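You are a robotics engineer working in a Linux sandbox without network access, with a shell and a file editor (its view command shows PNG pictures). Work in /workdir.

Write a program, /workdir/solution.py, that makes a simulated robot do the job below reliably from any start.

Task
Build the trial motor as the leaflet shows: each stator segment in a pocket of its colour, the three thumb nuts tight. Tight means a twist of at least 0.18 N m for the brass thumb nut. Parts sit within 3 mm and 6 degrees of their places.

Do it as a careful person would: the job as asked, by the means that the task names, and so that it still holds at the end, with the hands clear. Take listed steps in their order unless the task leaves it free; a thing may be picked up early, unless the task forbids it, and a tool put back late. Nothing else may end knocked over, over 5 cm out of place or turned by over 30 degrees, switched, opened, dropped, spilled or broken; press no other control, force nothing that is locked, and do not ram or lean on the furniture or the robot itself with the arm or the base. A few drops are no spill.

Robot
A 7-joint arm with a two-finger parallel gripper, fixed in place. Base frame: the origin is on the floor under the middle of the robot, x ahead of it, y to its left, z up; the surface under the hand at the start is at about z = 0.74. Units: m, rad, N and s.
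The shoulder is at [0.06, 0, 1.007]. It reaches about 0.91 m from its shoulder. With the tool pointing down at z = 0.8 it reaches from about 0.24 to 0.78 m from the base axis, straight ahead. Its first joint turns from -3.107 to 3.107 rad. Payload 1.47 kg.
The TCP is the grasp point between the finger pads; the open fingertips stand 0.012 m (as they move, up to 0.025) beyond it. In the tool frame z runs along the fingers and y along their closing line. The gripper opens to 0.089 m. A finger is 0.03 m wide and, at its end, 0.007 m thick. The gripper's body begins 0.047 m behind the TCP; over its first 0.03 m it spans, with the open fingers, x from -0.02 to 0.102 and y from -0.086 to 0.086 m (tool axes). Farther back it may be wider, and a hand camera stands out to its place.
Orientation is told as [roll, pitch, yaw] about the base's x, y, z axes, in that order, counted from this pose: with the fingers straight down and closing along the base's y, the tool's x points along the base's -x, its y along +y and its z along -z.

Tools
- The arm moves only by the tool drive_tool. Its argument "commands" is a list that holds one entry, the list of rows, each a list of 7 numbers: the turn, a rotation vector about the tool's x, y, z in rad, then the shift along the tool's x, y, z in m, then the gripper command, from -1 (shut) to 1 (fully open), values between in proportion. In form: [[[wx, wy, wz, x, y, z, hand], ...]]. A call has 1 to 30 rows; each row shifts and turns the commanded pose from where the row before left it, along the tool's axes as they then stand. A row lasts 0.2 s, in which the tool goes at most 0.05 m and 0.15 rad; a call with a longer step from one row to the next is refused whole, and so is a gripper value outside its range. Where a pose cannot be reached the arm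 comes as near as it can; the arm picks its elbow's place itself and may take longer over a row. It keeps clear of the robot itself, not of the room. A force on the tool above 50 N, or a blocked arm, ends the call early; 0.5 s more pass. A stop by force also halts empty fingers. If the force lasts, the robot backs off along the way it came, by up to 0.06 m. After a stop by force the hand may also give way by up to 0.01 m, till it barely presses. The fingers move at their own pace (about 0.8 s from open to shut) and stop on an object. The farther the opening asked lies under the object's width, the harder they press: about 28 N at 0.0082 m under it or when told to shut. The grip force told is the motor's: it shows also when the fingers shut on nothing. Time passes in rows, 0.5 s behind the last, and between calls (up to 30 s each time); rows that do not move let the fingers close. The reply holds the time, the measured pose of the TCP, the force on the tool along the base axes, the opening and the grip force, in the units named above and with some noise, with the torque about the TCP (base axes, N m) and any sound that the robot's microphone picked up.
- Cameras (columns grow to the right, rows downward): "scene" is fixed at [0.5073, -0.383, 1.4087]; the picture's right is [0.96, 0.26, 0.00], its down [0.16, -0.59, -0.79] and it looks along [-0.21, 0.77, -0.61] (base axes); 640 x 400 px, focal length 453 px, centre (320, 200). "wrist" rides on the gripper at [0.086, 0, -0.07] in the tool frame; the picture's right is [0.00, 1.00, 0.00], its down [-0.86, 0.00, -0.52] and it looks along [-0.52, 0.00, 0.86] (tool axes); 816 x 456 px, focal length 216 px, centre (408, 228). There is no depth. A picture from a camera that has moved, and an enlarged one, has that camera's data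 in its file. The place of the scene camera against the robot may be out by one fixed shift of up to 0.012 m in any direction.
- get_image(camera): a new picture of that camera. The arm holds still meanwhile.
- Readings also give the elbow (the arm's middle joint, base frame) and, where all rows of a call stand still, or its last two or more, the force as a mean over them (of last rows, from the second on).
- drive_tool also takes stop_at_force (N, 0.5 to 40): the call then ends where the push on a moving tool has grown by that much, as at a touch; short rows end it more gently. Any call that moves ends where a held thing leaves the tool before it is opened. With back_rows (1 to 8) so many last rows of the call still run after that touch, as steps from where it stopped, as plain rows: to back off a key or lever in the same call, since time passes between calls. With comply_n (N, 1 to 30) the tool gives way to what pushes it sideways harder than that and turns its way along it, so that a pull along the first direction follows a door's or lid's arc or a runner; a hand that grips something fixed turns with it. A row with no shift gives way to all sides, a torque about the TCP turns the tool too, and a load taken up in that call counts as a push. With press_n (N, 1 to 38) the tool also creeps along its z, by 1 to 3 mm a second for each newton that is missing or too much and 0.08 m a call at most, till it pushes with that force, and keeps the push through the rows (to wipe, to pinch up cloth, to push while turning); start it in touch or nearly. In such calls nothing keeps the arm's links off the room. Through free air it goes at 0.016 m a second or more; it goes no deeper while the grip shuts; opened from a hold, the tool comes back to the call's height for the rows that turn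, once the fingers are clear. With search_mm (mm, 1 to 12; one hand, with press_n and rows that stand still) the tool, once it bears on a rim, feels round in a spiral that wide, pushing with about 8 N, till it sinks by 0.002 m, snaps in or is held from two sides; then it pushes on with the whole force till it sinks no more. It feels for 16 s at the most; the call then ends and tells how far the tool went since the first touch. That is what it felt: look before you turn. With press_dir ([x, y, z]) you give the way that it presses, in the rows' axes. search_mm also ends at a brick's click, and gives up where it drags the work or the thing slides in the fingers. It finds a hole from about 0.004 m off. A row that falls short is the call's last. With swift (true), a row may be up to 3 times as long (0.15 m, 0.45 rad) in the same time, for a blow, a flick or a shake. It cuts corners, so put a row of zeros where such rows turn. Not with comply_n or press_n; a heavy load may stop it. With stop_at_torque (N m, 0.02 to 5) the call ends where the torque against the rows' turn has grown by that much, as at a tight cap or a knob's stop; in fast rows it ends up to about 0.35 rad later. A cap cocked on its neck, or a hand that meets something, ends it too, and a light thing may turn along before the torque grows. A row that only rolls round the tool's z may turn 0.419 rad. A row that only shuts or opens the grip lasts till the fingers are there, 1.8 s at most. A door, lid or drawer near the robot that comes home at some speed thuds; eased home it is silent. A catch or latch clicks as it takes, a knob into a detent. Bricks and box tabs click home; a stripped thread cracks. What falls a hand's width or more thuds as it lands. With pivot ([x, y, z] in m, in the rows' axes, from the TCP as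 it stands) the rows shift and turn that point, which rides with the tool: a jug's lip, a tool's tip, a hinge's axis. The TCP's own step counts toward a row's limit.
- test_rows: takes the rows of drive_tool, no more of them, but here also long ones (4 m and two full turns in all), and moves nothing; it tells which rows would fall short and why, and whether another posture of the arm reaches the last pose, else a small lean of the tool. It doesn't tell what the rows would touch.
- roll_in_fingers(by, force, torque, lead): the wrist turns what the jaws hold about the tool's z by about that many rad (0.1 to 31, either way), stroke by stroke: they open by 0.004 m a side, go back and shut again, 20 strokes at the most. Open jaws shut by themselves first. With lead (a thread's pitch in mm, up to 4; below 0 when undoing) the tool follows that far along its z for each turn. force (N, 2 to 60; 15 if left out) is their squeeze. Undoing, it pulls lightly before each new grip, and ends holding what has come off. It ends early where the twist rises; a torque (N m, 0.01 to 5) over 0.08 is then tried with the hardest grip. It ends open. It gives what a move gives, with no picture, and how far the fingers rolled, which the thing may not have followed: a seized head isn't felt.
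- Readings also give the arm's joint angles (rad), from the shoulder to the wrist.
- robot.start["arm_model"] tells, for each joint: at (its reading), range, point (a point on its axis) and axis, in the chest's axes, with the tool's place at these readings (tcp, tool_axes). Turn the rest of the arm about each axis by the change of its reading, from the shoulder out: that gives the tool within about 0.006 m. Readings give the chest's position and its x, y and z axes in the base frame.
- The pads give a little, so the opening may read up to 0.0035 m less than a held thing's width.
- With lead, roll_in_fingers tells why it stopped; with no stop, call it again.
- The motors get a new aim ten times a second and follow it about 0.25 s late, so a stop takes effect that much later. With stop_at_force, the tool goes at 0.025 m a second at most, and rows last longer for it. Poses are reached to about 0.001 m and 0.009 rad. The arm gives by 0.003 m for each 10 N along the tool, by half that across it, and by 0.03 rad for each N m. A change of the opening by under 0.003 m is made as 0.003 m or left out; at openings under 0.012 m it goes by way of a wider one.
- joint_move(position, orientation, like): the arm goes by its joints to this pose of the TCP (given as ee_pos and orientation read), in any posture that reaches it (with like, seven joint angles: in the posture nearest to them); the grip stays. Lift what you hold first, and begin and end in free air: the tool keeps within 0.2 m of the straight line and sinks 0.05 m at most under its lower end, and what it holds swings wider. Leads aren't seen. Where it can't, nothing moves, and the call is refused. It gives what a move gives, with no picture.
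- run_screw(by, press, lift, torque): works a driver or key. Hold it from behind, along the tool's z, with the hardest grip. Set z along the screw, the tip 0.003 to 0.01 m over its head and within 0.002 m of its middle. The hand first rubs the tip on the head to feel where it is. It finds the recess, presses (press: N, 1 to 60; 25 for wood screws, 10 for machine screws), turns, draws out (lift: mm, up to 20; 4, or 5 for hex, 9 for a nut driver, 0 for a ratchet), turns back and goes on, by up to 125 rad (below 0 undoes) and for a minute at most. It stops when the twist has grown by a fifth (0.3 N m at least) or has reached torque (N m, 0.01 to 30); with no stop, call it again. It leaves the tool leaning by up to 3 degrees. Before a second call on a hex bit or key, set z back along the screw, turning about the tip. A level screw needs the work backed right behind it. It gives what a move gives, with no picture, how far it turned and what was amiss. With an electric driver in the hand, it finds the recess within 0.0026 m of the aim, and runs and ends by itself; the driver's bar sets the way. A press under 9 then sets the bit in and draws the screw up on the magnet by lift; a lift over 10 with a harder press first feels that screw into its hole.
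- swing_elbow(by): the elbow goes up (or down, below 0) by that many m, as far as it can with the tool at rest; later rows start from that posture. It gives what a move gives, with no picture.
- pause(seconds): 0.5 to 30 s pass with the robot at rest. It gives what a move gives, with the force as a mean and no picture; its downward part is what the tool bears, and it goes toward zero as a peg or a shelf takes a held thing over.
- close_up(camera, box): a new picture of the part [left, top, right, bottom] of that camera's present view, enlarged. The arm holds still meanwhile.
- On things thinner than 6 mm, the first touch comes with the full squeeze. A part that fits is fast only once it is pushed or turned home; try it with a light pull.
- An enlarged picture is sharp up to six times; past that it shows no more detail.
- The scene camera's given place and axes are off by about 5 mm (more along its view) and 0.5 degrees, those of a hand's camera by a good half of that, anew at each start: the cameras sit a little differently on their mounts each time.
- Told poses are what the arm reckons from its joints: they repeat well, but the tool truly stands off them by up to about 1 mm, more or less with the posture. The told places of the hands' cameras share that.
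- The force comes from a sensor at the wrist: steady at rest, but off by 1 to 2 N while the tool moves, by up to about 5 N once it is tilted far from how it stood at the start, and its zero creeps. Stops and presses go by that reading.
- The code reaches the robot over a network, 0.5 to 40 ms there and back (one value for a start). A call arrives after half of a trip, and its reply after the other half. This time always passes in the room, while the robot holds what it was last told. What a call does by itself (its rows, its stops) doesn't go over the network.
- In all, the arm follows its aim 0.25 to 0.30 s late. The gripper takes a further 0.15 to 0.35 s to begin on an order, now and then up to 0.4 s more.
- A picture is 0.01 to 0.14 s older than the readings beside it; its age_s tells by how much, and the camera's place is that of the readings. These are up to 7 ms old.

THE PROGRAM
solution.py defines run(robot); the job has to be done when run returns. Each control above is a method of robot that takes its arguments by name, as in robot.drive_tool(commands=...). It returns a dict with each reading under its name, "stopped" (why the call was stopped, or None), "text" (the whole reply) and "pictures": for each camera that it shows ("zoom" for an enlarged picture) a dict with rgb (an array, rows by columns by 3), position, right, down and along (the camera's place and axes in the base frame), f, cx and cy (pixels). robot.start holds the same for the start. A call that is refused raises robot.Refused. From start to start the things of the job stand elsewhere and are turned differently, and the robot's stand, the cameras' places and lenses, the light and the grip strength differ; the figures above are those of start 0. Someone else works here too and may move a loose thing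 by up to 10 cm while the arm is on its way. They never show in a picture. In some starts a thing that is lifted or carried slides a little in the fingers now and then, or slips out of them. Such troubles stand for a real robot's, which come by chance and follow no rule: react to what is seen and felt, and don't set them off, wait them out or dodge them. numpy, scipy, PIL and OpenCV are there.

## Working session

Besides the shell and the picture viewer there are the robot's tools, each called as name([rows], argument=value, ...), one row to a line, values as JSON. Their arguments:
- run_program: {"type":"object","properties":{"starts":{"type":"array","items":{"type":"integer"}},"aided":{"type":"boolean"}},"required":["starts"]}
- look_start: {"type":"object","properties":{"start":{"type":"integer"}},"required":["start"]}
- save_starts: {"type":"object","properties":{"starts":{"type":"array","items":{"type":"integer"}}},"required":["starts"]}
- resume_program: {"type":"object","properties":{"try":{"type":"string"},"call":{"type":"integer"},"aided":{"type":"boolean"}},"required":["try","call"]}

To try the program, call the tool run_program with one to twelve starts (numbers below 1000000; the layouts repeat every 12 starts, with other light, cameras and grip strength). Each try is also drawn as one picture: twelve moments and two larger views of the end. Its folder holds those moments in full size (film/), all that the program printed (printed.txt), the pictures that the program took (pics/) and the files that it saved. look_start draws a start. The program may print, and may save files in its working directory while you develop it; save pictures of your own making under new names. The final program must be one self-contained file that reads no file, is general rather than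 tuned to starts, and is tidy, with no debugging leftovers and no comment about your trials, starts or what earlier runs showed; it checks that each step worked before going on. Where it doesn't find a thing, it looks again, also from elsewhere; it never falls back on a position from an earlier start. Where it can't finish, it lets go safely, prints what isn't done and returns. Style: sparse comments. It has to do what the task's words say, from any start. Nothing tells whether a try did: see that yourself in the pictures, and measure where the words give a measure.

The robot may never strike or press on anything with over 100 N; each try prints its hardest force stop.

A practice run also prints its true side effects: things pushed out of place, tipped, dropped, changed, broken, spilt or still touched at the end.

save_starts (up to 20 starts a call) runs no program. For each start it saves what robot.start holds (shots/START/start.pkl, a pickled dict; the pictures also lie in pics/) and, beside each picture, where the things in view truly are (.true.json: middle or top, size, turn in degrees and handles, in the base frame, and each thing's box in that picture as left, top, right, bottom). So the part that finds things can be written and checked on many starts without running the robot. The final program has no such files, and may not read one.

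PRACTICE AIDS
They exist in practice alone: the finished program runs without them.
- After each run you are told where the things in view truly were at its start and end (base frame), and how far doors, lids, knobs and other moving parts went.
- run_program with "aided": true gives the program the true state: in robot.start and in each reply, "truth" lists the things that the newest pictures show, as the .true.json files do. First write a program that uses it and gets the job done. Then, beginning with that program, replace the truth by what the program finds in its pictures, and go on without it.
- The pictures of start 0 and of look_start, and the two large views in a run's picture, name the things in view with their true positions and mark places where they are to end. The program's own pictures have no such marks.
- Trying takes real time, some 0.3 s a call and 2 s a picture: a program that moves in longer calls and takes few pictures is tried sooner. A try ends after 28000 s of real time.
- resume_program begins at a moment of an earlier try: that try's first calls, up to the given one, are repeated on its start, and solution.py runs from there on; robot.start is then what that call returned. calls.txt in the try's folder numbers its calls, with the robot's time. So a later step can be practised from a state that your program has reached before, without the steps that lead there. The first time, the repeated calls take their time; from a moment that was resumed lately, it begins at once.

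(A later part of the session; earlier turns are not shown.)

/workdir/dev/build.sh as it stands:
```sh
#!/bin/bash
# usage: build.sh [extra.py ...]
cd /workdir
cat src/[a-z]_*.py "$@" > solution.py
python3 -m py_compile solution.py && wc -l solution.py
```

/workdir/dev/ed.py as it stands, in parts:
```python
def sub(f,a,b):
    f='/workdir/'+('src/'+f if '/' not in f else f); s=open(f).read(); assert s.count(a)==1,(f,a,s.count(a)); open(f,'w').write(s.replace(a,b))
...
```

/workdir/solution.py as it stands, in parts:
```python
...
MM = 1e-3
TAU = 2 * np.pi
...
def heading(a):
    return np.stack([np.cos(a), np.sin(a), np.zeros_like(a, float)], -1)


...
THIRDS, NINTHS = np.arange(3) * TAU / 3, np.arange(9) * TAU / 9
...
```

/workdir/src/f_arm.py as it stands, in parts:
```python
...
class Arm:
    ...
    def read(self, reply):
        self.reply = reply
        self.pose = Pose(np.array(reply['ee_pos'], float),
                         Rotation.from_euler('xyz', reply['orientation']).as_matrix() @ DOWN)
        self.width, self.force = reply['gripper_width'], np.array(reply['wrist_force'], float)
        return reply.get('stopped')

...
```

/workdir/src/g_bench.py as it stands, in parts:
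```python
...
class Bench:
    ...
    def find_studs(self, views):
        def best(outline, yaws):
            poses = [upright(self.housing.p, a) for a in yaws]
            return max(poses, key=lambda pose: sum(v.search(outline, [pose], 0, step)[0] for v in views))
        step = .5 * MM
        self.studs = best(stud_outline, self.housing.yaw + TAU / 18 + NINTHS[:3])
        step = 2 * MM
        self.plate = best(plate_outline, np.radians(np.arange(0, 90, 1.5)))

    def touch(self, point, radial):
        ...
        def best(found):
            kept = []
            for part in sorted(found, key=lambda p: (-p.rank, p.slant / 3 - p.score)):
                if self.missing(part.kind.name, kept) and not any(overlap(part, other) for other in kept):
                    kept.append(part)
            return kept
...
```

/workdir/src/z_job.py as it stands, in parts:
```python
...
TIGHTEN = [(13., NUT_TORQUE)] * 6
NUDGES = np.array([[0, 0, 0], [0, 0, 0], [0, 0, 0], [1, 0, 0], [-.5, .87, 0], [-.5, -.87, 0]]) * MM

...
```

```bash
cd /workdir && cat src/b_shapes.py src/c_view.py
```

```text
# ---------------------------------------------------------------- outlines of the parts
# An outline has a row for each edge sample: point, tangent, outward direction, and the mix of
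# (red, green, blue, chroma) that is higher inside than outside; all zero takes either sense.

ANY = np.zeros(4)
LIGHT = np.array([.4, .2, .4, 0.])
GREY = np.array([.9, -.6, .4, -.5])
VIVID = np.array([0., 0., 0., 1.])
BRASS = np.array([1., 0., -.8, 0.])
STEEL = np.array([-.5, 0., .8, -.5])
PAINT = {'red': np.array([.8, -1., .2, 0.]), 'yellow': np.array([.4, .5, -.9, 0.]),
         'blue': np.array([-.5, -.4, .9, 0.])}
STUD_RADIUS = .067
POCKET_RADIUS = .0409
THIRDS, NINTHS = np.arange(3) * TAU / 3, np.arange(9) * TAU / 9
LEAFLET_WIDTH, LEAFLET_LENGTH, LEAFLET_SLOPE = .42, .297, np.radians(62)


def samples(P, T, N, mix):
    return np.hstack([np.broadcast_to(x, (len(P), x.shape[-1])) for x in (P, T, N, mix)])


def line(a, b, outward, mix, step=1.6):
    a, b = np.array(a) * MM, np.array(b) * MM
    n = max(2, round(norm(b - a) / step / MM))
    return samples(a + np.outer((np.arange(n) + .7) / (n + .4), b - a), unit(b - a), np.array(outward, float), mix)


def polygon(corners, z, mix, step=1.6):
    c = np.c_[corners, np.full(len(corners), z)]
    return np.vstack([line(a, b, unit(np.cross(b - a, UP)), mix, step) for a, b in zip(c, np.roll(c, -1, 0))])


def arc(r, z, mix, n=36, about=0., half=np.pi, x=0.):
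    a = about + half * ((np.arange(n) + .5) * 2 / n - 1)
    return samples((r * heading(a) + [x, 0, z]) * MM, heading(a + TAU / 4), heading(a), mix)


def flanks(r, z0, z1, eye, mix, step=1.6):
    off = np.arccos(min(1., r * MM / max(norm(eye[:2]), 1e-6)))
    out = [heading(bearing_of(eye) + s * off) for s in (-1, 1)]
    return [line(r * d + z0 * UP, r * d + z1 * UP, d, mix, step) for d in out] if off > .9 else []


def moved(rows, pose):
    return np.hstack([pose(rows[:, :3]), rows[:, 3:6] @ pose.R.T, rows[:, 6:9] @ pose.R.T, rows[:, 9:]])


def turned(rows, a):
    return moved(rows, upright([0, 0, 0], a))


def unhidden(rows, eye, r, top):
    """Drops the samples that lie behind a cylinder round the part's axis."""
    P = rows[:, :3]
    d = (eye - P) * (np.maximum(top * MM - P[:, 2], 0) / np.maximum(eye[2] - P[:, 2], 1e-6))[:, None]
    t = np.clip(-(P * d * FLAT).sum(1) / np.maximum((d * d * FLAT).sum(1), 1e-12), 0, 1)
    return rows[(norm((P + t[:, None] * d) * FLAT) > r * MM) | (P[:, 2] >= top * MM)]


def half_width(y):
    return 13.25 + .364 * y


def segment_outline(colour):
    mix = PAINT[colour]
    caps = [[(-half_width(a), a), (half_width(a), a), (half_width(b), b), (-half_width(b), b)]
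            for a, b in ((5.2, 15), (-15, -10.5))]
    tops = [polygon(c, 44, mix) for c in caps]

    def outline(eye):
        rows = list(tops)
        for s in (-1, 1):
            if (eye - [s * .01325, 0, 0]) @ [s * .94, -.342, 0] > .3 * norm(eye - .04 * UP):
                for a, b in ((7, 15), (-15, -12.2)):
                    for z, m in ((36, mix), (0, ANY)):
                        rows.append(line([s * half_width(a), a, z], [s * half_width(b), b, z], -UP, m))
                for y, out in ((6.7, 1), (-12, -1)):
                    rows.append(line([s * half_width(y), y, 2], [s * half_width(y), y, 35], out * EY, mix, 4))
        return np.vstack(rows)
    return outline


class Wedge:
    """A block of a segment, with the edges of its faces; the faces named in joined lie against other blocks."""
    FACES = {'in': (0, 1, 5, 4), 'out': (2, 3, 7, 6), 'left': (3, 0, 4, 7), 'right': (1, 2, 6, 5),
             'foot': (3, 2, 1, 0), 'top': (4, 5, 6, 7)}

    def __init__(self, ys, zs, mix, joined=(), inset=0., step=2.):
        corners = np.array([(s * (half_width(y) - inset), y, z) for z in zs
                            for s, y in ((-1, ys[0]), (1, ys[0]), (1, ys[1]), (-1, ys[1]))])
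        faces = list(self.FACES.values())
        self.normals = np.array([unit(np.cross(*np.diff(corners[list(f[:3])], axis=0))) for f in faces])
        self.levels = (self.normals * corners[[f[0] for f in faces]]).sum(1) * MM
        self.free = np.array([name not in joined for name in self.FACES])
        rows, self.sides = [], []
        for i, face in enumerate(faces):
            for a, b in zip(face, face[1:] + face[:1]):
                j = next(k for k, other in enumerate(faces) if k != i and a in other and b in other)
                if mix.any() or self.free[j]:
                    outward = unit(np.cross(corners[b] - corners[a], self.normals[i]))
                    rows.append(line(corners[a], corners[b], outward, mix, step))
                    self.sides += [(i, j)] * len(rows[-1])
        self.rows, self.sides = np.vstack(rows), np.array(self.sides)

    def outline(self, eye):
        facing = self.normals @ eye - self.levels
        front = self.free & (facing > .12 * norm(eye))
        return self.rows[front[self.sides[:, 0]] & ~front[self.sides[:, 1]]]

    def hides(self, P, eye):
        rate = (eye - P) @ self.normals.T
        t = (self.levels - .3 * MM - P @ self.normals.T) / (rate + 1e-12)
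        return np.where(rate < 0, t, 0).max(1) < np.where(rate > 0, t, 1).min(1)


def fallen_segment_outline(colour):
    mix = PAINT[colour]
    blocks = [Wedge((5.2, 15), (36, 44), mix, ['foot']), Wedge((-15, -10.5), (36, 44), mix, ['foot']),
              Wedge((5.2, 6.7), (0, 36), mix, ['top', 'out'], step=4),
              Wedge((-12, -10.5), (0, 36), mix, ['top', 'in'], step=4),
              Wedge((6.7, 15), (0, 36), ANY, ['top', 'in'], step=3),
              Wedge((-15, -12), (0, 36), ANY, ['top', 'out'], step=3)]
    coil = Wedge((-10.5, 5.2), (3, 41), ANY, inset=1.5)

    def outline(eye):
        rows = np.vstack([b.outline(eye) for b in blocks])
        return rows[~np.any([b.hides(rows[:, :3], eye) for b in blocks + [coil]], 0)]
    return outline


def bearing_outline(eye):
    return np.vstack([arc(13.1, 16, -LIGHT, 48), arc(8.8, 16, LIGHT, 28),
                      arc(15.8, 15.8, GREY, 20, bearing_of(-eye), 1.5)])


def spacer_outline(eye):
    near, steep = bearing_of(eye), norm(eye[:2]) < .012
    rows = [arc(7.4, 15.6, LIGHT, 22, near + np.pi, 1.5), arc(3.6, 14.7, -LIGHT, 8, near + np.pi, 1.2),
            arc(7.45, 15.6 if steep else .4, LIGHT, 22, near, 1.4)]
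    return np.vstack(rows + flanks(7.5, 1, 15, eye, LIGHT, 2.5))


def rotor_outline(eye):
    if norm(eye[:2]) < .035 and eye[2] < .215:
        disc = unhidden(arc(22.32, 50, np.array([-.7, 2., -1.3, 0.]), 140), eye, 6.5, 118)
        return np.vstack([disc, arc(6, 117, STEEL, 16)])
    disc = unhidden(arc(22.5, 50, BRASS, 64), eye, 7, 118)
    over = min(110., 50 + 15 * max(eye[2] - .05, .01) / max(norm(eye[:2]), .01))
    return np.vstack([disc, arc(5.1, 118, ANY, 10, bearing_of(-eye), 1.5)]
                     + flanks(6, 51, over, eye, -BRASS, max(2., (over - 50) / 8)))


def behind_drum(P, eye, r, z0, z1):
    d = eye - P
    t0, t1 = np.sort((np.array([[z0 + .3], [z1 - .3]]) * MM - P[:, 2]) / (d[:, 2] + 1e-12), 0).clip(0, 1)
    t = np.clip(-(P * d * FLAT).sum(1) / (d * d * FLAT).sum(1).clip(1e-12), t0, t1)
    return (t1 > t0) & (norm((P + t[:, None] * d) * FLAT) < (r - .3) * MM)


def turned_outline(drums, bore, mix, step=1.5):
    """The outline from any side of a part that is a stack of drums, each given by its radius and its two ends."""
    def outline(eye):
        rows = []
        for r, z0, z1 in drums:
            rows += flanks(r, z0 + .5, z1 - .5, eye, mix, step)
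            for z, out in ((z0, -1), (z1, 1)):
                rim = arc(r, z, mix, round(TAU * r / step))
                side, face = ((eye - rim[:, :3]) * rim[:, 6:9]).sum(1) > 0, (eye[2] - z * MM) * out > 0
                rim[:, 8] = out
                rim[side & face, 9:] = ANY
                rows.append(rim[side | face])
        rows = np.vstack(rows)
        P = rows[:, :3]
        rows[np.any([behind_drum(P, 2 * P - eye, *d) for d in drums], 0), 9:] = ANY
        holes = [arc(bore, z - .5 * out, -mix, 14) for z, out in ((drums[0][1], -1), (drums[-1][2], 1))
                 if (eye[2] - z * MM) * out > .4 * norm(eye)]
        return np.vstack([rows[~np.any([behind_drum(P, eye, *d) for d in drums], 0)]] + holes)
    return outline


nut_outline = turned_outline([(7.6, 0, 6.1), (13.35, 6.1, 15.7)], 3.3, BRASS)
shaded_nut_outline = turned_outline([(7.6, 0, 5.7), (12.85, 5.7, 16)], 4., BRASS)


def mirror_band(eye, r, z0, z1, step, ends, half=.85):
    """A lying drum of polished steel mirrors the table, but for a band that lies between the eye and the sky."""
    middle = bearing_of(unit(eye * FLAT) - EX)
    rows = [line(r * heading(a) + (z0 + 1) * UP, r * heading(a) + (z1 - 1) * UP, heading(a + s * TAU / 4), GREY, step)
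            for s in (-1, 1) for a in [middle + s * half]]
    for z, out in ends:
        rows.append(arc(r, z, GREY, int(r) // 3 * 2 + 1, middle, .9 * half))
        rows[-1][:, 6:9] = out * UP
    return np.vstack(rows)


def fallen_rotor_outline(eye):
    body = mirror_band(eye, 24, 20, 50, 2.5, [(20, -1), (50, 1)])
    body = body[abs(body[:, :3] @ unit(np.cross(eye, UP))) > .0065]
    shaft = np.vstack([mirror_band(eye, 6, 52, 118, 3.5, [(118, 1)]), mirror_band(eye, 6, 0, 18, 3.5, [(0, -1)])])
    hidden = .024 * (eye[2] - .035) / norm(eye[:2])
    return np.vstack([body, shaft[(shaft[:, 2] > .05 + max(0., -hidden)) | (shaft[:, 2] < .02 - max(0., hidden))]])


def fallen_bearing_outline(eye):
    seal = [arc(13.1, 15.5 if eye[2] > 0 else .5, -LIGHT, 16)] if abs(eye[2] - .008) > .25 * norm(eye) else []
    return np.vstack([mirror_band(eye, 16, 0, 16, 3, [(.15, -1), (15.85, 1)], .95)] + seal)


def silhouette(r, height, eye, mix, n, half=np.pi, hole=False):
    """The edge of a plate round a stud's place, which is its top edge on the far side."""
    rows = arc(r, 0, mix, n, 0, half, STUD_RADIUS / MM)
    rows[:, 2] = height * MM * ((((eye - rows[:, :3]) * rows[:, 6:9]).sum(1) < 0) != hole)
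    return rows


def thrice(third, eye):
    return np.vstack([turned(third(rot(-a * UP) @ eye), a) for a in THIRDS])


def ring_outline(eye):
    tracks = [arc(r + 1.56 * s, 11.1, s * BRASS, 5, 0, .85) for r in (35.9, 41.9, 47.9) for s in (-1, 1)]
    post = turned(arc(3.25, 16.9, np.array([0., 1., -.3, 0.]), 12, x=42), TAU / 6)
    rows = thrice(lambda e: np.vstack(tracks + [post, silhouette(9, 3.3, e, np.array([0., -1., 0., 0.]), 12, 2.)]), eye)
    return unhidden(rows, eye, 53, 11)


def shield_outline(eye):
    def arm(e):
        sides = [line([27, 8 * s, z], [55, 8 * s, z], s * EY, GREY, 5) for s in (-1, 1) for z in [6 * (s * e[1] < .008)]]
        return np.vstack(sides + [silhouette(9.75, 5.9, e, GREY, 16, 2.),
                                  arc(3.5, 6, -LIGHT, 8, bearing_of(e - STUD_RADIUS * EX), 1.5, STUD_RADIUS / MM)])
    far = bearing_of(-eye)
    return np.vstack([unhidden(thrice(arm, eye), eye, 22, 18), arc(22, 17.6, LIGHT, 12, far, 1.3),
                      arc(17.5, 18, ANY, 12, far + np.pi, 1.2), arc(16.45, 16.7, ANY, 12, far, 1.2)])


def black_square(half, z):
    """The edges of a plate that lie on the far side, where its top borders on the table."""
    rows = polygon(half * np.array([(-1, -1), (1, -1), (1, 1), (-1, 1)]), z, np.array([0., -1., 0., 0.]), 6)
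    return lambda eye: rows[((eye - rows[:, :3]) * rows[:, 6:9]).sum(1) < 0]


plate_outline, stand_base_outline = black_square(90, 10), black_square(35, 5)


def stand_outline(eye):
    return np.vstack([arc(22, 27.5, LIGHT, 30, bearing_of(-eye), 1.6), arc(6.9, 27, -LIGHT, 12), stand_base_outline(eye)])


RIM_MARKS = np.vstack([turned(polygon([(58.1, -10), (63, -10), (63, 10), (58.1, 10)], 44.3, VIVID, 4), k * TAU / 9)
                       for k in range(9)])
FLOOR_MARKS = np.vstack([turned(polygon([(36.1, -6.9), (49.8, -6.9), (49.8, 6.9), (36.1, 6.9)], 30.3, VIVID, 5), k * TAU / 9)
                         for k in range(9)])


def housing_outline(eye):
    P = FLOOR_MARKS[:, :3]
    at_rim = P + (eye - P) * (.044 - P[:, 2:]) / (eye[2] - P[:, 2:])
    clear = (norm(at_rim[:, :2]) < .055) & (norm((at_rim - P)[:, :2]) < .009)
    return np.vstack([RIM_MARKS, FLOOR_MARKS[clear], arc(64.1, 44, LIGHT, 40, bearing_of(-eye), 1.4)])


def stud_outline(eye):
    return thrice(lambda e: np.vstack([arc(6.5, 43, LIGHT, 12, 0, 1.2, 67), arc(2, 108.5, ANY, 6, x=67)]), eye)


LEAFLET_RISE = LEAFLET_LENGTH * np.array([0, np.cos(LEAFLET_SLOPE), np.sin(LEAFLET_SLOPE)])
LEAFLET_EDGE = np.vstack([line(-LEAFLET_WIDTH / 2 / MM * EX, LEAFLET_WIDTH / 2 / MM * EX, -EY, GREY, 15)]
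                         + [line(x * EX, x * EX + .4 * LEAFLET_RISE / MM, np.sign(x) * EX, GREY, 15)
                            for x in (-LEAFLET_WIDTH / 2 / MM, LEAFLET_WIDTH / 2 / MM)])


# ---------------------------------------------------------------- the room that things take, as surface points

def drum(r, z0, z1, x=0., hollow=0.):
    circles = [(q, z1) for q in np.arange(r, hollow, -4)] + [(r, z) for z in np.arange(z0, z1, 6)]
    return np.vstack([arc(q, z, ANY, 4 * int(.36 * q + 1), x=x)[:, :3] for q, z in circles])


def sheet(corner, a, b, step):
    u, v = np.meshgrid(*(np.linspace(0, 1, int(norm(np.array(e)) / step) + 2) for e in (a, b)))
    return (np.array(corner) + np.outer(u, a) + np.outer(v, b)) * MM


def threefold(points):
    return np.vstack([points @ rot(a * UP).T for a in THIRDS])


SEGMENT_BODY = np.array([(u * half_width(y), y, z) for y in np.linspace(-15, 15, 8) for u in np.linspace(-1, 1, 8)
                         for z in np.linspace(0, 44, 9) if abs(u) == 1 or abs(y) == 15 or z in (0, 44)]) * MM
RING_BODY = np.vstack([drum(53, 0, 11, hollow=28), threefold(drum(9, 0, 4, 67)), threefold(drum(3.3, 11, 17, -42))])
SHIELD_BODY = np.vstack([drum(22, 0, 18), threefold(np.vstack([
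    drum(9.8, 0, 6, 67), sheet([22, -8, 6], 36 * EX, 16 * EY, 5), sheet([22, -2, 11], 22 * EX, 4 * EY, 5)]))])
HOUSING_BODY = np.vstack([drum(64, 10, 44, hollow=55), threefold(drum(3, 44, 108.5, 67)), threefold(drum(6.5, 25, 43, 67))])
NUT_BODY = np.vstack([drum(7.8, 0, 0), drum(13.4, 6, 15.6)])
ROTOR_BODY = np.vstack([drum(6, 0, 118), drum(24, 20, 50), drum(24, 20, 20)])
STAND_BODY = np.vstack([drum(22, 5, 28), sheet([-35, -35, 7], 70 * EX, 70 * EY, 5)])
PLATE_BODY = sheet([-90, -90, 10], 180 * EX, 180 * EY, 6)
LEAFLET_BODY = sheet(-LEAFLET_WIDTH / 2 / MM * EX, LEAFLET_WIDTH / MM * EX, LEAFLET_RISE / MM, 9)


# ---------------------------------------------------------------- pictures

class View:
    """A picture with its camera, corrected for the mount's error and the colour cast."""

    def __init__(self, pic, mount=np.zeros(6), gain=1.):
        self.img = pic['rgb']
        self.size = np.array(self.img.shape[1::-1])
        self.f, self.c = pic['f'], np.array([pic['cx'], pic['cy']]) - .5
        u, _, v = np.linalg.svd(np.array([pic['right'], pic['down'], pic['along']]).T)
        self.told = Pose(np.array(pic['position'], float), u @ v)
        self.screens, self.least_shown = (), .45
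        self.remount(mount)
        self.recolour(gain)

    def recolour(self, gain):
        rgb = self.img[..., :3] * np.float32(gain)
        self.img = np.dstack([rgb, np.ptp(rgb, axis=2)]).astype(np.float32)
        self.masks = classify(self.img)

    def remount(self, mount):
        self.cam = self.told @ Pose(mount[:3], rot(mount[3:6]))
        self.eye = self.cam.p

    def project(self, P):
        q = (P - self.eye) @ self.cam.R
        return self.f * q[..., :2] / np.maximum(q[..., 2:], 1e-3) + self.c

    def at_height(self, uv, z):
        uv = np.asarray(uv, float)
        d = np.concatenate([(uv - self.c) / self.f, np.ones(uv.shape[:-1] + (1,))], -1) @ self.cam.R.T
        return self.eye + d * (z - self.eye[2]) / np.minimum(d[..., 2:], -.05)

    def pixel(self, P):
        return max((P - self.eye) @ self.cam.R[:, 2], .02) / self.f

    def colours(self, uv, img=None):
        m = uv.reshape(-1, uv.shape[-2], 2).astype(np.float32)
        out = cv2.remap(self.img if img is None else img, m, None, cv2.INTER_LINEAR, borderMode=cv2.BORDER_REPLICATE)
        return out.reshape(*uv.shape[:-1], -1)

    def shows(self, P, margin=3):
        """Which points lie in the picture and not behind the hand."""
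        uv = self.project(P)
        ok = ((uv > margin) & (uv < self.size - 1 - margin)).all(-1)
        for frame, lo, hi in self.screens:
            e = frame(self.eye)
            d = frame(P) - e + 1e-12
            a, b = (lo - e) / d, (hi - e) / d
            enter, leave = np.minimum(a, b).max(-1), np.maximum(a, b).min(-1)
            ok &= (enter > leave) | (enter > 1) | (leave < 0)
        return ok

    def clear_of(self, points):
        """Which pixels do not show the things that these points cover."""
        uv = self.project(points[self.shows(points)]).round().astype(int)
        clear = np.ones(self.size[::-1], np.uint8)
        clear[uv[:, 1], uv[:, 0]] = 0
        return cv2.distanceTransform(clear, cv2.DIST_L2, 3) > .005 / self.pixel(self.at_height(self.c, TABLE_GUESS))

    def place(self, outline, pose):
        rows = outline(pose.inv()(self.eye))
        P = pose(rows[:, :3])
        uv = self.project(P)
        t = unit(self.project(P + 1e-4 * rows[:, 3:6] @ pose.R.T) - uv)
        n = t[:, ::-1] * [1, -1]
        n *= np.sign(((self.project(P + 1e-4 * rows[:, 6:9] @ pose.R.T) - uv) * n).sum(1) + 1e-12)[:, None]
        return rows, P, uv, n

    def search(self, outline, poses, span, step):
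        """Coarse match: slides each pose over a square of the table plane and gives the best."""
        g = np.arange(-span, span + step / 2, step)
        shifts = np.stack(np.meshgrid(g, g, [0.]), -1).reshape(-1, 3)
        gap = max(1.2, .8 * step / self.pixel(poses[0].p))
        img = cv2.GaussianBlur(self.img, (0, 0), gap / 2) if gap > 2 else self.img
        best = (-1., poses[0])
        for pose in poses:
            rows, P, _, n = self.place(outline, pose)
            keep = np.flatnonzero(self.shows(P))[::1 + len(P) // 130]
            if len(keep) < 8:
                continue
            at, mix = self.project(P[keep] + shifts[:, None]), rows[keep, 9:]
            d = self.colours(at - gap * n[keep], img) - self.colours(at + gap * n[keep], img)
            score = np.tanh(contrast(d, mix) / 30).sum(1) / max(len(keep), .6 * min(len(P), 130))
            if score.max() > best[0]:
                best = (score.max(), pose + shifts[score.argmax()])
        return best

    def stands_out(self, outline, pose):
        """The share of an outline that has grey just inside and the table just outside."""
        _, P, uv, n = self.place(outline, pose)
        step = n * .003 / self.pixel(pose.p)
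        inside, outside = (self.colours(uv + s * step, self.masks[m].astype(np.float32))[:, 0]
                           for s, m in ((-1, 'neutral'), (1, 'table')))
        shown = self.shows(P)
        return (inside * outside)[shown].sum() / max(shown.sum(), .8 * len(P))

    def sharpness(self, outline, pose):
        """How much of the change in brightness across an outline comes within three pixels; for a glint it is little."""
        _, _, uv, n = self.place(outline, pose)
        profile = self.colours(uv[:, None] + np.arange(-6, 7)[:, None] * n[:, None])[..., :3].mean(-1)
        return np.median(abs(profile[:, 3:] - profile[:, :-3]).max(1) / (np.ptp(profile, axis=1) + 5))

    def edges(self, outline, pose, reach):
        """Finds the picture's edge across each visible sample."""
        rows, P, uv, n = self.place(outline, pose)
        total, keep = len(P), self.shows(P)
        rows, uv, n = rows[keep], uv[keep], n[keep]
        if len(uv) < 8:
            return None
        reach = max(1.5, reach / self.pixel(pose.p))
        s = np.arange(-np.ceil(reach) - 3, np.ceil(reach) + 3.1, .5)
        across = uv[:, None] + s[:, None] * n[:, None]
        profile = sum(self.colours(across + k * (n[:, ::-1] * [1, -1])[:, None]) for k in (-1.2, 0, 1.2)) / 3
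        drop = -6 * gaussian_filter1d(profile, 1.8, axis=1, order=1, mode='nearest')
        force = contrast(drop.transpose(1, 0, 2), rows[:, 9:]).T
        peak = (force >= np.roll(force, 1, 1)) & (force > np.roll(force, -1, 1)) & (force > 7) & (abs(s) <= reach)
        i = (peak * np.sqrt(abs(force)) * np.exp(-(s / reach) ** 2)).argmax(1).clip(1, len(s) - 2)
        k = np.arange(len(i))
        a, b, c = force[k, i - 1], force[k, i], force[k, i + 1]
        offset = s[i] + .25 * np.clip((a - c) / np.minimum(a - 2 * b + c, -1e-6), -2, 2)
        ok = peak[k, i]
        return rows[ok, :3], (uv + offset[:, None] * n)[ok], n[ok], max(len(uv), self.least_shown * total)


def contrast(d, mix):
    signed = (d * mix).sum(-1)
    return signed if mix.any(1).all() else np.where(mix.any(1), signed, .6 * norm(d[..., :3]))


def refine(views, outline, pose, slack, reaches=(2.5, 1.2, .7), frame=np.eye(3)):
    """Fits a pose to the edges; slack is how far it may stray along and about the axes of frame."""
    start, x, slack, score = pose, np.zeros(6), np.array(slack, float), 0.
    for reach in reaches:
        found = [(v, e) for v in views for e in [v.edges(outline, pose, reach * MM)] if e and len(e[0]) > 5]
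        if not found:
            return 0., pose
        for _ in range(4):
            H, g, hits = np.eye(6), -x, 0
            for view, (P, uv, n, _) in found:
                W = pose(P)
                q = (W - view.eye) @ view.cam.R
                miss = ((uv - view.project(W)) * n).sum(1)
                grad = np.c_[n, -(n * q[:, :2]).sum(1) / q[:, 2]] * (view.f / q[:, 2:]) @ view.cam.R.T
                J = np.hstack([grad @ frame, np.cross(W - pose.p, grad) @ frame]) * slack
                fine = max(.7, .3 * MM / view.pixel(pose.p))
                scale = max(.6 * fine, reach * MM / view.pixel(pose.p) / 3.5)
                w = 1 / (1 + (miss / scale) ** 2) ** 2 / fine ** 2
                H, g = H + J.T @ (J * w[:, None]), g + J.T @ (w * miss)
                hits += (abs(miss) < 1.3 * fine).sum()
            x = x + np.linalg.solve(H, g)
            pose = Pose(start.p + frame @ (x * slack)[:3], rot(frame @ (x * slack)[3:]) @ start.R)
        score = hits / sum(e[3] for _, e in found)
    return score, pose


def classify(img):
    r, g, b, chroma = np.moveaxis(img, -1, 0)
    top = np.maximum(np.maximum(r, g), b)
    green = (g > 1.18 * r) & (g > 1.08 * b)
    warm = (r > 60) & (r > .98 * g) & (g - b > .15 * r)
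    return {'table': green, 'mirror': green & (g < 70),
            'red': (r > 60) & (g < .52 * r) & (abs(g - b) < .15 * r),
            'blue': (b > 60) & (b > 1.45 * r) & (b > 1.2 * g),
            'yellow': warm & (g > .58 * r) & (g - b > .26 * r),
            'copper': warm & (g < .62 * r),
            'pale': ~green & (chroma < .24 * top) & (top > 105),
            'neutral': ~green & (chroma < .24 * top + 6)}


def blobs(view, mask, z):
    """Gives the middle, the deepest point and the length of each patch, taken to lie at height z."""
    out = []
    for contour in cv2.findContours(mask.astype(np.uint8), cv2.RETR_LIST, cv2.CHAIN_APPROX_NONE)[0]:
        if len(contour) < 10 or cv2.contourArea(contour, True) > -12:
            continue
        P = view.at_height(contour[:, 0], z)
        (x, y), r = cv2.minEnclosingCircle(P[:, :2].astype(np.float32) * 1000)
        corner = contour[:, 0].min(0) - 1
        filled = np.zeros((np.ptp(contour[:, 0], axis=0) + 3)[::-1], np.uint8)
        cv2.drawContours(filled, [contour - corner], 0, 1, -1)
        deepest = cv2.minMaxLoc(cv2.distanceTransform(filled, cv2.DIST_L2, 5))[3] + corner
        out.append((np.array([x * MM, y * MM, z]), view.at_height(deepest, z), 2 * r * MM))
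    return out


def novelty(before, now, z, wanted):
    """How surely each pixel shows something that an earlier picture from the same place does not; shadows do not count."""
    P = now.at_height(np.stack(np.meshgrid(*map(np.arange, now.size)), -1), z)
    old, new = (cv2.GaussianBlur(img[..., :3], (0, 0), 1.2) for img in (before.colours(before.project(P)), now.img))
    near = np.ones((5, 5), np.uint8)
    change = np.maximum(new - cv2.dilate(old, near), .62 * cv2.erode(old, near) - new).max(-1)
    return np.clip((change - 6) / 16, 0, 1) * (wanted(P) & now.shows(P) & before.shows(P))


def fit_body(views, maps, body, start, floor):
    """The pose in any attitude at which a body covers the most of each view's map, by a random search that narrows."""
    rng, middle = np.random.default_rng(0), body.mean(0)
    sizes = [np.ceil(v.size * v.pixel(start) / .004).astype(int) for v in views]
    maps = [cv2.resize(m.astype(np.float32), size, interpolation=cv2.INTER_AREA) for m, size in zip(maps, sizes)]
    turns, places = Rotation.from_quat(rng.normal(size=(2000, 4))), start + rng.normal(0, .005, (2000, 3))
    for spread in np.geomspace(1, .1, 12):
        P = (body - middle) @ turns.inv().as_matrix()
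        places[:, 2] = np.maximum(places[:, 2], floor - P[..., 2].min(1))
        P, score = P + places[:, None], 0
        for view, values, size in zip(views, maps, sizes):
            cells = np.sort(((view.project(P) + .5) * size / view.size).astype(int).clip(0, size - 1) @ [1, size[0]], 1)
            score = score + (values.ravel()[cells] * (np.diff(cells, prepend=-1) > 0)).sum(1)
        best = np.argsort(-score)[:60].repeat(10)
        steps = spread * rng.normal(size=(2, len(best), 3)) * (np.arange(len(best)) % 10 > 0)[:, None]
        turns, places = Rotation.from_rotvec(.35 * steps[0]) * turns[best], places[best] + .005 * steps[1]
    R = turns[0].as_matrix()
    return score.max() * .004 ** 2 / len(views), Pose(places[0] - R @ middle, R)
```

```bash
cd /workdir && cat src/d_kinds.py src/e_calib.py; cat dev/ed.py; grep -n "press_n" src/*.py
```

```text
# ---------------------------------------------------------------- the hand and its grasps

OPEN = .089
HAND_DOWN = np.diag([1., -1., -1.])
LEANS = (.35, .6, .8, .96, 1.08)
ALL_ROUND = np.arange(24) * TAU / 24
SQUARE_OR_ASKEW = {0: 0, 90: 0, 30: 3, 60: 3, 120: 3, 150: 3}


def hand(yaw, lean=0.):
    """Tool axes with the camera's side along yaw and the fingers leaning that way."""
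    return rot(yaw * UP) @ rot(-lean * EY) @ HAND_DOWN


def tip(width):
    """How far the fingertips stand beyond the TCP at this opening."""
    return np.sqrt(.055 ** 2 - (.03547 - (OPEN - width) / 2) ** 2) - .02974


def hand_boxes(width):
    """Boxes in the tool frame that hold the fingers (the first eight), the gripper, the camera and the wrist."""
    w, t = width / 2, tip(width)
    finger = np.array([[(-.015, w, t - .013), (.015, w + .007, t)], [(-.015, w, t - .032), (.015, w + .0135, t - .013)],
                       [(-.015, w, t - .052), (.015, w + .025, t - .032)], [(-.015, w, -.06), (.015, w + .043, t - .052)]])
    body = [[(-.02, -.052, -.08), (.02, .052, -.047)], [(-.042, -.055, -.26), (.042, .055, -.077)],
            [(.02, -.03, -.11), (.103, .03, -.05)], [(-.067, -.03, -.14), (-.02, .03, -.092)]]
    return np.vstack([finger, np.sort(finger * [1, -1, 1], axis=1), body])


@dataclass
class Grasp:
    """The hand's pose on a part. It suits the motor, or rights a fallen part at one of some leans, or only moves it."""
    pose: Pose
    width: float
    cost: float = 0.
    suits: bool = False
    rights: tuple = ()
    inside: bool = False
    opening: float = OPEN
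    doubt: float = 0.


def grasp_at(point, yaw, width, lean=0., edge=0., roll=0., **use):
    """The fingertips' line passes through point, edge off its middle."""
    R = rot(roll * heading(yaw)) @ hand(yaw, lean)
    return Grasp(Pose(point - R @ [-edge, 0, tip(width)], R), width, **use)


def pinch(middle, yaw, width, tips, low, cost=0., suits=False, roll=0.):
    """A straight grasp with the fingertips at height tips, and leaning ones with the pads' corners at height low."""
    out = [grasp_at(middle + tips * UP, yaw, width, roll=roll, cost=cost, suits=suits)]
    for lean in LEANS:
        edge = .012 * min(1., lean / .6)
        point = middle + (low + (.015 - edge) * np.sin(lean)) * UP
        out.append(grasp_at(point, yaw, width, lean, edge, roll, cost=cost + 2 * lean, suits=suits and low > .07))
    return out


def round_grasps(width, tips, low):
    return [g for a in ALL_ROUND for g in pinch(np.zeros(3), a, width, tips, low, suits=True)]


def block_grasps(body, costs, tips, low):
    """Grasps across a block from several sides, given by their angles in degrees."""
    out = []
    for degrees, cost in costs.items():
        x, y = heading(np.radians([degrees, degrees + 90]))
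        gripped = body[body[:, 2] > low]
        along, across = gripped @ x, gripped @ y
        touch = min((along[abs(across - e) < MM] for e in (across.min(), across.max())), key=np.ptp)
        middle = touch.mean() * x + (across.min() + across.max()) / 2 * y
        out += [g for s in (-1, 1) for g in pinch(middle, bearing_of(s * x), np.ptp(across), tips, low, cost)]
    return out


def segment_grasps():
    costs = {0: 0, 70: 1, 110: 1, 15: 2, 165: 2, 90: 3, 55: 3, 125: 3, 35: 4, 145: 4}
    return [grasp_at(.037 * UP, a, .03, suits=True) for a in (0, np.pi)] + block_grasps(SEGMENT_BODY, costs, .026, .022)


def ring_grasps():
    walls = [a for a in ALL_ROUND if abs(wrap(a, TAU / 3)) > .5]
    return ([grasp_at(.003 * UP, a, .039, suits=True, inside=True) for a in ALL_ROUND]
            + [g for a in walls for s in (-1, 1) for g in pinch(.0415 * heading(a), a + s * TAU / 4, .023, .003, .003, 1)])


def righting(point, width, leans, tilt, edge=0., roll=0., turn=TAU / 4, yaw=0.):
    """Grasps from which the hand swings over to turn a part up, leaving it at most tilt to fall by itself."""
    return [grasp_at(np.array(point), yaw, width, -lean, edge, roll,
                     rights=tuple(a for a in (1.05, .92, .8) if -.05 < turn - lean - a < tilt)) for lean in leans]


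# ---------------------------------------------------------------- the sorts of parts

@dataclass
class Looks:
    """What gives a part away in a picture: patches of a colour, their height and length, and the search round them.
    A token is an edge that settles a doubt between this attitude and another."""
    masks: tuple
    face: float
    lengths: tuple
    span: float
    turns: tuple = (0,)
    good: float = .62
    blurred: bool = False
    token: np.ndarray = None


@dataclass(eq=False)
class Kind:
    """A sort of part as it stands; for a fallen one, rest is the pose of the standing one's frame."""
    name: str
    count: int
    outline: object
    body: np.ndarray
    looks: Looks
    grasps: list = ()
    rest: Pose = None

    def __post_init__(self):
        self.radius, self.height = norm(self.body[:, :2]).max(), self.body[:, 2].max()


KINDS = {k.name: k for k in [
    Kind('housing', 1, housing_outline, HOUSING_BODY, Looks(('pale',), .044, (.09, .2), .012, range(0, 40, 4), .5)),
    Kind('ring', 1, ring_outline, RING_BODY, Looks(('copper',), .012, (.06, .11), .004, range(0, 120, 3), .5),
         ring_grasps()),
    Kind('shield', 1, shield_outline, SHIELD_BODY, Looks(('pale',), .016, (.07, .18), .008, range(0, 120, 3), .5),
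         round_grasps(.044, .012, .01)),
    Kind('stand', 1, stand_outline, STAND_BODY, Looks(('pale',), .027, (.035, .08), .014, range(0, 90, 6))),
    Kind('rotor', 1, rotor_outline, ROTOR_BODY, Looks(('yellow',), .05, (.034, .07), .01, good=.55),
         round_grasps(.012, .085, .078)),
    *[Kind(c, 3, segment_outline(c), SEGMENT_BODY, Looks((c,), .044, (.024, .075), .018, range(0, 360, 10), .55),
           segment_grasps()) for c in PAINT],
    Kind('bearing', 2, bearing_outline, drum(16, 0, 16), Looks(('pale', 'neutral'), .016, (.014, .045), .006),
         round_grasps(.032, .0095, .003)),
    Kind('nut', 3, nut_outline, NUT_BODY, Looks(('yellow',), .015, (.02, .045), .008), round_grasps(.026, .007, .004)),
    Kind('spacer', 3, spacer_outline, drum(7.5, 0, 16), Looks(('pale',), .012, (.011, .04), .006),
         round_grasps(.015, .008, .003))]}
LOOSE = [k for k in KINDS.values() if k.grasps]


def fallen(name, down, outline, looks, grasps, costs=None):
    """The kind as it lies with a direction of its own down, in a frame whose x runs to its top end."""
    standing, down = KINDS[name], unit(np.array(down, float))
    x = EX if down[2] == 1 else unit(UP - down[2] * down)
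    R = np.array([x, np.cross(-down, x), -down])
    points = standing.body @ R.T
    rest = Pose(-(points.min(0) + np.ptp(points, axis=0) * FLAT / 2), R)
    body = rest(standing.body)
    low = .3 * body[:, 2].max()
    return Kind(name, standing.count, lambda eye: moved(outline(rest.inv()(eye)), rest), body, looks,
                grasps + block_grasps(body, costs or {}, low, .6 * low), rest)


def fallen_segments(colour):
    outline, looks = fallen_segment_outline(colour), Looks((colour,), .025, (.014, .07), .024, range(0, 360, 10), .55)
    costs = {90: 0, 0: 2, 60: 3, 120: 3, 30: 3, 150: 3}
    cases = [(-EY, righting([.002, 0, .02], .0374, (.35, .55, .7), .33)),
             (EY, righting([.012, 0, .0018], .0364, (.22,), .33, -.015)),
             (UP, righting([0, 0, .03], .03, (.3, .5), .5))]
    cases += [([.94 * s, -.342, 0], righting([.01, -.0022 * s, .0122], .03, (.25, .45), .33, -.015, .349 * s))
              for s in (-1, 1)]
    return [fallen(colour, down, outline, looks, grasps, costs) for down, grasps in cases]


def fallen_rotor():
    grasps = [grasp_at(np.array([.018, 0, .018]), 0., .012, -lean, suits=True) for lean in (.52, .6)]
    for a in (0, np.pi):
        for roll in (0, -.4, .4):
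            middle = -.022 * EX + .008 * np.sin(roll) * heading(a + TAU / 4)
            grasps += pinch(middle, a, .048, .016, .012, 3 * abs(roll), roll=roll)
    looks = Looks(('neutral',), .024, (.04, .16), .03, range(0, 360, 5), .65, True)
    return fallen('rotor', EX, fallen_rotor_outline, looks, grasps)


def fallen_nuts():
    """Upside down, from where it is first stood on its rim; on its rim; and leaning on its collar."""
    looks = Looks(('yellow',), .014, (.01, .045), .012, range(0, 360, 10))
    flips = [g for a in ALL_ROUND for g in righting([0, 0, .0049], .026, (.24,), .3, .001, yaw=a)]
    upside_down = replace(KINDS['nut'].looks, good=.8, token=arc(7.55, 15.7, ANY, 30))
    return [fallen('nut', UP, nut_outline, upside_down, flips, dict.fromkeys(SQUARE_OR_ASKEW, 0)),
            fallen('nut', EX, nut_outline, looks, righting([.0023, 0, .0115], .026, (.35, .2), .45, .007), SQUARE_OR_ASKEW),
            fallen('nut', [6, 0, -5.6], nut_outline, looks, righting([0, 0, .01], .026, (0.,), .3, .008, turn=.82),
                   {**SQUARE_OR_ASKEW, 90: 4})]


def fallen_bearing():
    grasps = [g for a in (0, np.pi) for g in righting([0, 0, .0125], .032, (.4, .25), .4, .007, yaw=a)]
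    looks = Looks(('pale',), .028, (.014, .045), .008, range(0, 180, 6))
    return fallen('bearing', EX, fallen_bearing_outline, looks, grasps, SQUARE_OR_ASKEW)


def fallen_spacer():
    grasps = [g for s in (-1, 1) for g in righting([-.003 * s, 0, .0025], .015, (0.,), .55, .015, yaw=np.arccos(s))]
    looks = Looks(('pale',), .008, (.014, .04), .006, range(0, 180, 10))
    return fallen('spacer', EX, turned_outline([(7.5, 0, 16)], 3.6, LIGHT, 1.3), looks, grasps, SQUARE_OR_ASKEW)


FALLEN = {**{c: fallen_segments(c) for c in PAINT}, 'rotor': [fallen_rotor()], 'nut': fallen_nuts(),
          'bearing': [fallen_bearing()], 'spacer': [fallen_spacer()]}
AT_FIRST_SIGHT = LOOSE + FALLEN['nut'][:1]
ON_TABLE = (.004, .004, .0003, .001, .001, .2)


@dataclass(eq=False)
class Part:
    kind: Kind
    pose: Pose
    score: float = 1.
    slant: float = 0.

    @property
    def rank(self):
        return KINDS[self.kind.name].radius

    @property
    def points(self):
        return self.pose(self.kind.body)


def stray_part(name, pose):
    """A part that lies anyhow, with grasps across it where it is narrow and its sides are steep."""
    kind = KINDS[name]
    points = pose(kind.body)
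    if name in ('ring', 'shield'):
        level = upright(pose([0, 0, kind.looks.face]) - kind.looks.face * UP, pose.yaw)
        grasps = [replace(g, suits=False) for g in kind.grasps]
    else:
        level, grasps = upright(points.min(0) + np.ptp(points, axis=0) * FLAT / 2), []
        body = points - level.p
        for depth in np.array([.007, .011, .016, .024]).clip(0, .8 * np.ptp(body[:, 2])):
            tips, costs = body[:, 2].max() - depth, {}
            for degrees in range(0, 180, 10):
                across = body @ heading(np.radians(degrees + 90))
                held, lower = body[:, 2] > tips, body[:, 2] > tips - .005
                sides = [body[held & (abs(across - e) < 1.5 * MM)] - e * heading(np.radians(degrees + 90))
                         for e in (across[held].min(), across[held].max())]
                if np.ptp(across[held]) < .062:
                    flare = np.ptp(across[lower]) - np.ptp(across[held])
                    costs[degrees] = 300 * cdist(*sides).min() + 1000 * flare + .03 / depth
            grasps += block_grasps(body, costs, tips, tips)
    grasps = [replace(g, doubt=.01) for g in grasps]
    return Part(Kind(name, 1, None, level.inv()(points), kind.looks, grasps, ORIGIN), level)


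def match(view, kind, p, span):
    poses = [upright(p, a) for a in np.radians(kind.looks.turns)]
    rough, pose = view.search(kind.outline, poses, span, max(1.5 * MM, span / 8))
    if rough < .2:
        return Part(kind, pose, 0.)
    score, pose = refine([view], kind.outline, pose, ON_TABLE)
    if kind.looks.blurred:
        score = view.stands_out(kind.outline, pose)
    elif kind.rest and 'pale' in kind.looks.masks:
        score *= view.shows(pose(kind.body)).mean() > .8 and view.sharpness(kind.outline, pose) > .45
    if kind.looks.token is not None:
        score *= 1.5 * (refine([view], lambda eye: kind.looks.token, pose, np.full(6, .0005), (.9, .7))[0] > .42)
    return Part(kind, pose, score, norm(unit(pose.p - view.eye)[:2]))


def detect(view, table, kinds, wanted, clear=True):
    """Finds the parts of these kinds in one picture, at the places that are wanted."""
    found = []
    for kind in kinds:
        looks, tried = kind.looks, []
        for mask in looks.masks:
            for middle, deepest, length in blobs(view, view.masks[mask] & clear, table + looks.face):
                p = (deepest if kind.name in ('housing', 'shield') else middle) * FLAT + table * UP
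                fits = looks.lengths[0] < length < looks.lengths[1]
                if fits and wanted(p) and all(norm(p - t) > looks.span / 2 for t in tried):
                    tried.append(p)
                    found.append(match(view, kind, p, looks.span))
    return [f for f in found if f.score > f.kind.looks.good]


# ---------------------------------------------------------------- the housing, the camera's mount and the leaflet

def match_housing(view, p, turns, span):
    """Finds the housing in a picture whose camera is not yet calibrated."""
    poses = [upright(p + dz * UP, a) for a in turns for dz in (-.007, 0, .007)]
    pose = view.search(housing_outline, poses, span, .002)[1]
    return refine([view], housing_outline, pose, (.01, .01, .01, .02, .02, .1), (3, 2, 1.2, .7))


def calibrate(views, housing, free):
    """Fits the camera's mount and the housing's pose together to views from all round; free masks the housing's shift."""
    found = []
    for view in views:
        score, pose = match_housing(view, housing.p, [housing.yaw], .02)
        if score > .5:
            found.append((view, view.edges(housing_outline, pose, .7 * MM)))
    if len(found) < 4:
        raise Trouble('the housing is not seen well enough')

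    def misses(x):
        pose, out = upright(housing.p + free * x[6:9], housing.yaw + x[9]), [.3 * x[:6] / .005, x[8:9] / .01]
        for view, (P, uv, n, _) in found:
            view.remount(x[:6])
            out.append(((uv - view.project(pose(P))) * n).sum(1))
        return np.concatenate(out)

    x = least_squares(misses, np.zeros(10), x_scale=1e-3).x
    fit = least_squares(misses, x, x_scale=1e-3, loss='cauchy', f_scale=.4)
    misses(fit.x)
    return fit.x[:6], upright(housing.p + free * fit.x[6:9], housing.yaw + fit.x[9])


def find_leaflet(views, housing, facing):
    """Looks for the foot of the standing leaflet beyond the housing."""
    maps = [cv2.blur(m['pale'] - 1. * m['table'], (5, 5)).astype(np.float32) for m in (v.masks for v in views)]
    rows = LEAFLET_EDGE[::2]
    probes = np.vstack([rows[:, :3] + s * .014 * rows[:, 6:9] for s in (-1, 1)])
    sense = np.repeat([1, -1], len(rows))
    grid = np.stack(np.meshgrid(np.arange(.12, .5, .015), np.arange(-.4, .4, .02), [0.]), -1).reshape(-1, 3)
    places = housing.p + grid @ rot(facing * UP).T
    best = (0., None)
    for yaw in facing - TAU / 4 + np.arange(-.75, .8, .075):
        P = places[:, None] + probes @ rot(yaw * UP).T
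        seen = [v.shows(P) for v in views]
        votes = sum(v.colours(v.project(P), m)[..., 0] * s for v, m, s in zip(views, maps, seen))
        score = (votes / np.maximum(sum(seen), 1) * sense).mean(1)
        if score.max() > best[0]:
            best = (score.max(), upright(places[score.argmax()], yaw))
    if best[0] < .35:
        return None
    return refine(views, lambda eye: LEAFLET_EDGE, best[1], (.02, .02, 1e-5, .05, 1e-5, .1), (20, 10, 5, 3))[1]


def sub(f,a,b):
    f='/workdir/'+('src/'+f if '/' not in f else f); s=open(f).read(); assert s.count(a)==1,(f,a,s.count(a)); open(f,'w').write(s.replace(a,b))
def cut(f,a,b,new):
    f='/workdir/'+('src/'+f if '/' not in f else f); s=open(f).read(); i=s.index(a); j=s.index(b,i) if b else len(s); open(f,'w').write(s[:i]+new+s[j:])
src/f_arm.py:125:            if not stopped and norm(self.force) < 8 and (distance > .012 or angle > .08) and 'press_n' not in options:
src/f_arm.py:127:            self.aim = self.pose if stopped or 'press_n' in options else piece[-1]
```

```bash
cd /workdir && cat > dev/e1.py <<'E'
from ed import *
sub('f_arm.py'," and (distance > .012 or angle > .08) and 'press_n' not in options:"," and (distance > .012 or angle > .08):")
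sub('f_arm.py',"self.aim = self.pose if stopped or 'press_n' in options else piece[-1]","self.aim = self.pose if stopped else piece[-1]")
sub('z_job.py',"NUDGES = np.array([[0, 0, 0], [0, 0, 0], [0, 0, 0], [1, 0, 0], [-.5, .87, 0], [-.5, -.87, 0]]) * MM",
 "NUDGES = np.vstack([np.zeros((2, 3)), 1.2 * MM * heading(np.r_[THIRDS + np.pi, THIRDS])])")
sub('g_bench.py',"""        def best(outline, yaws):
""","""        def best(outline, yaws, step):
""")
sub('g_bench.py',"""        step = .5 * MM
        self.studs = best(stud_outline, self.housing.yaw + TAU / 18 + NINTHS[:3])
        step = 2 * MM
        self.plate = best(plate_outline, np.radians(np.arange(0, 90, 1.5)))
""","""        self.studs = best(stud_outline, self.housing.yaw + TAU / 18 + NINTHS[:3], .5 * MM)
        self.plate = best(plate_outline, np.radians(np.arange(0, 90, 1.5)), 2 * MM)
""")
E
cd dev && python3 e1.py && cd .. && dev/build.sh && awk 'length>125{print FILENAME": "FNR": "length}' src/*.py; python3 -m pyflakes solution.py 2>&1 | head; python3 - <<'E'
import ast,re,collections
s=open('/workdir/solution.py').read(); t=ast.parse(s)
names=collections.Counter(re.findall(r'[A-Za-z_]\w*',s))
defs=set()
for n in ast.walk(t):
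    if isinstance(n,(ast.FunctionDef,ast.ClassDef)): defs.add(n.name)
    if isinstance(n,ast.Name) and isinstance(n.ctx,ast.Store): defs.add(n.id)
    if isinstance(n,ast.Attribute) and isinstance(n.ctx,ast.Store): defs.add(n.attr)
    if isinstance(n,ast.arg): defs.add(n.arg)
    if isinstance(n,ast.alias): defs.add(n.asname or n.name)
print([d for d in defs if names[d]<2])
E
dev/build.sh dev/log.py
```

```text
2002 solution.py
src/h_handling.py: 199: 128
python3.13: No module named pyflakes
['run', '__matmul__', '__post_init__', '__call__', '__add__']
2105 solution.py
```

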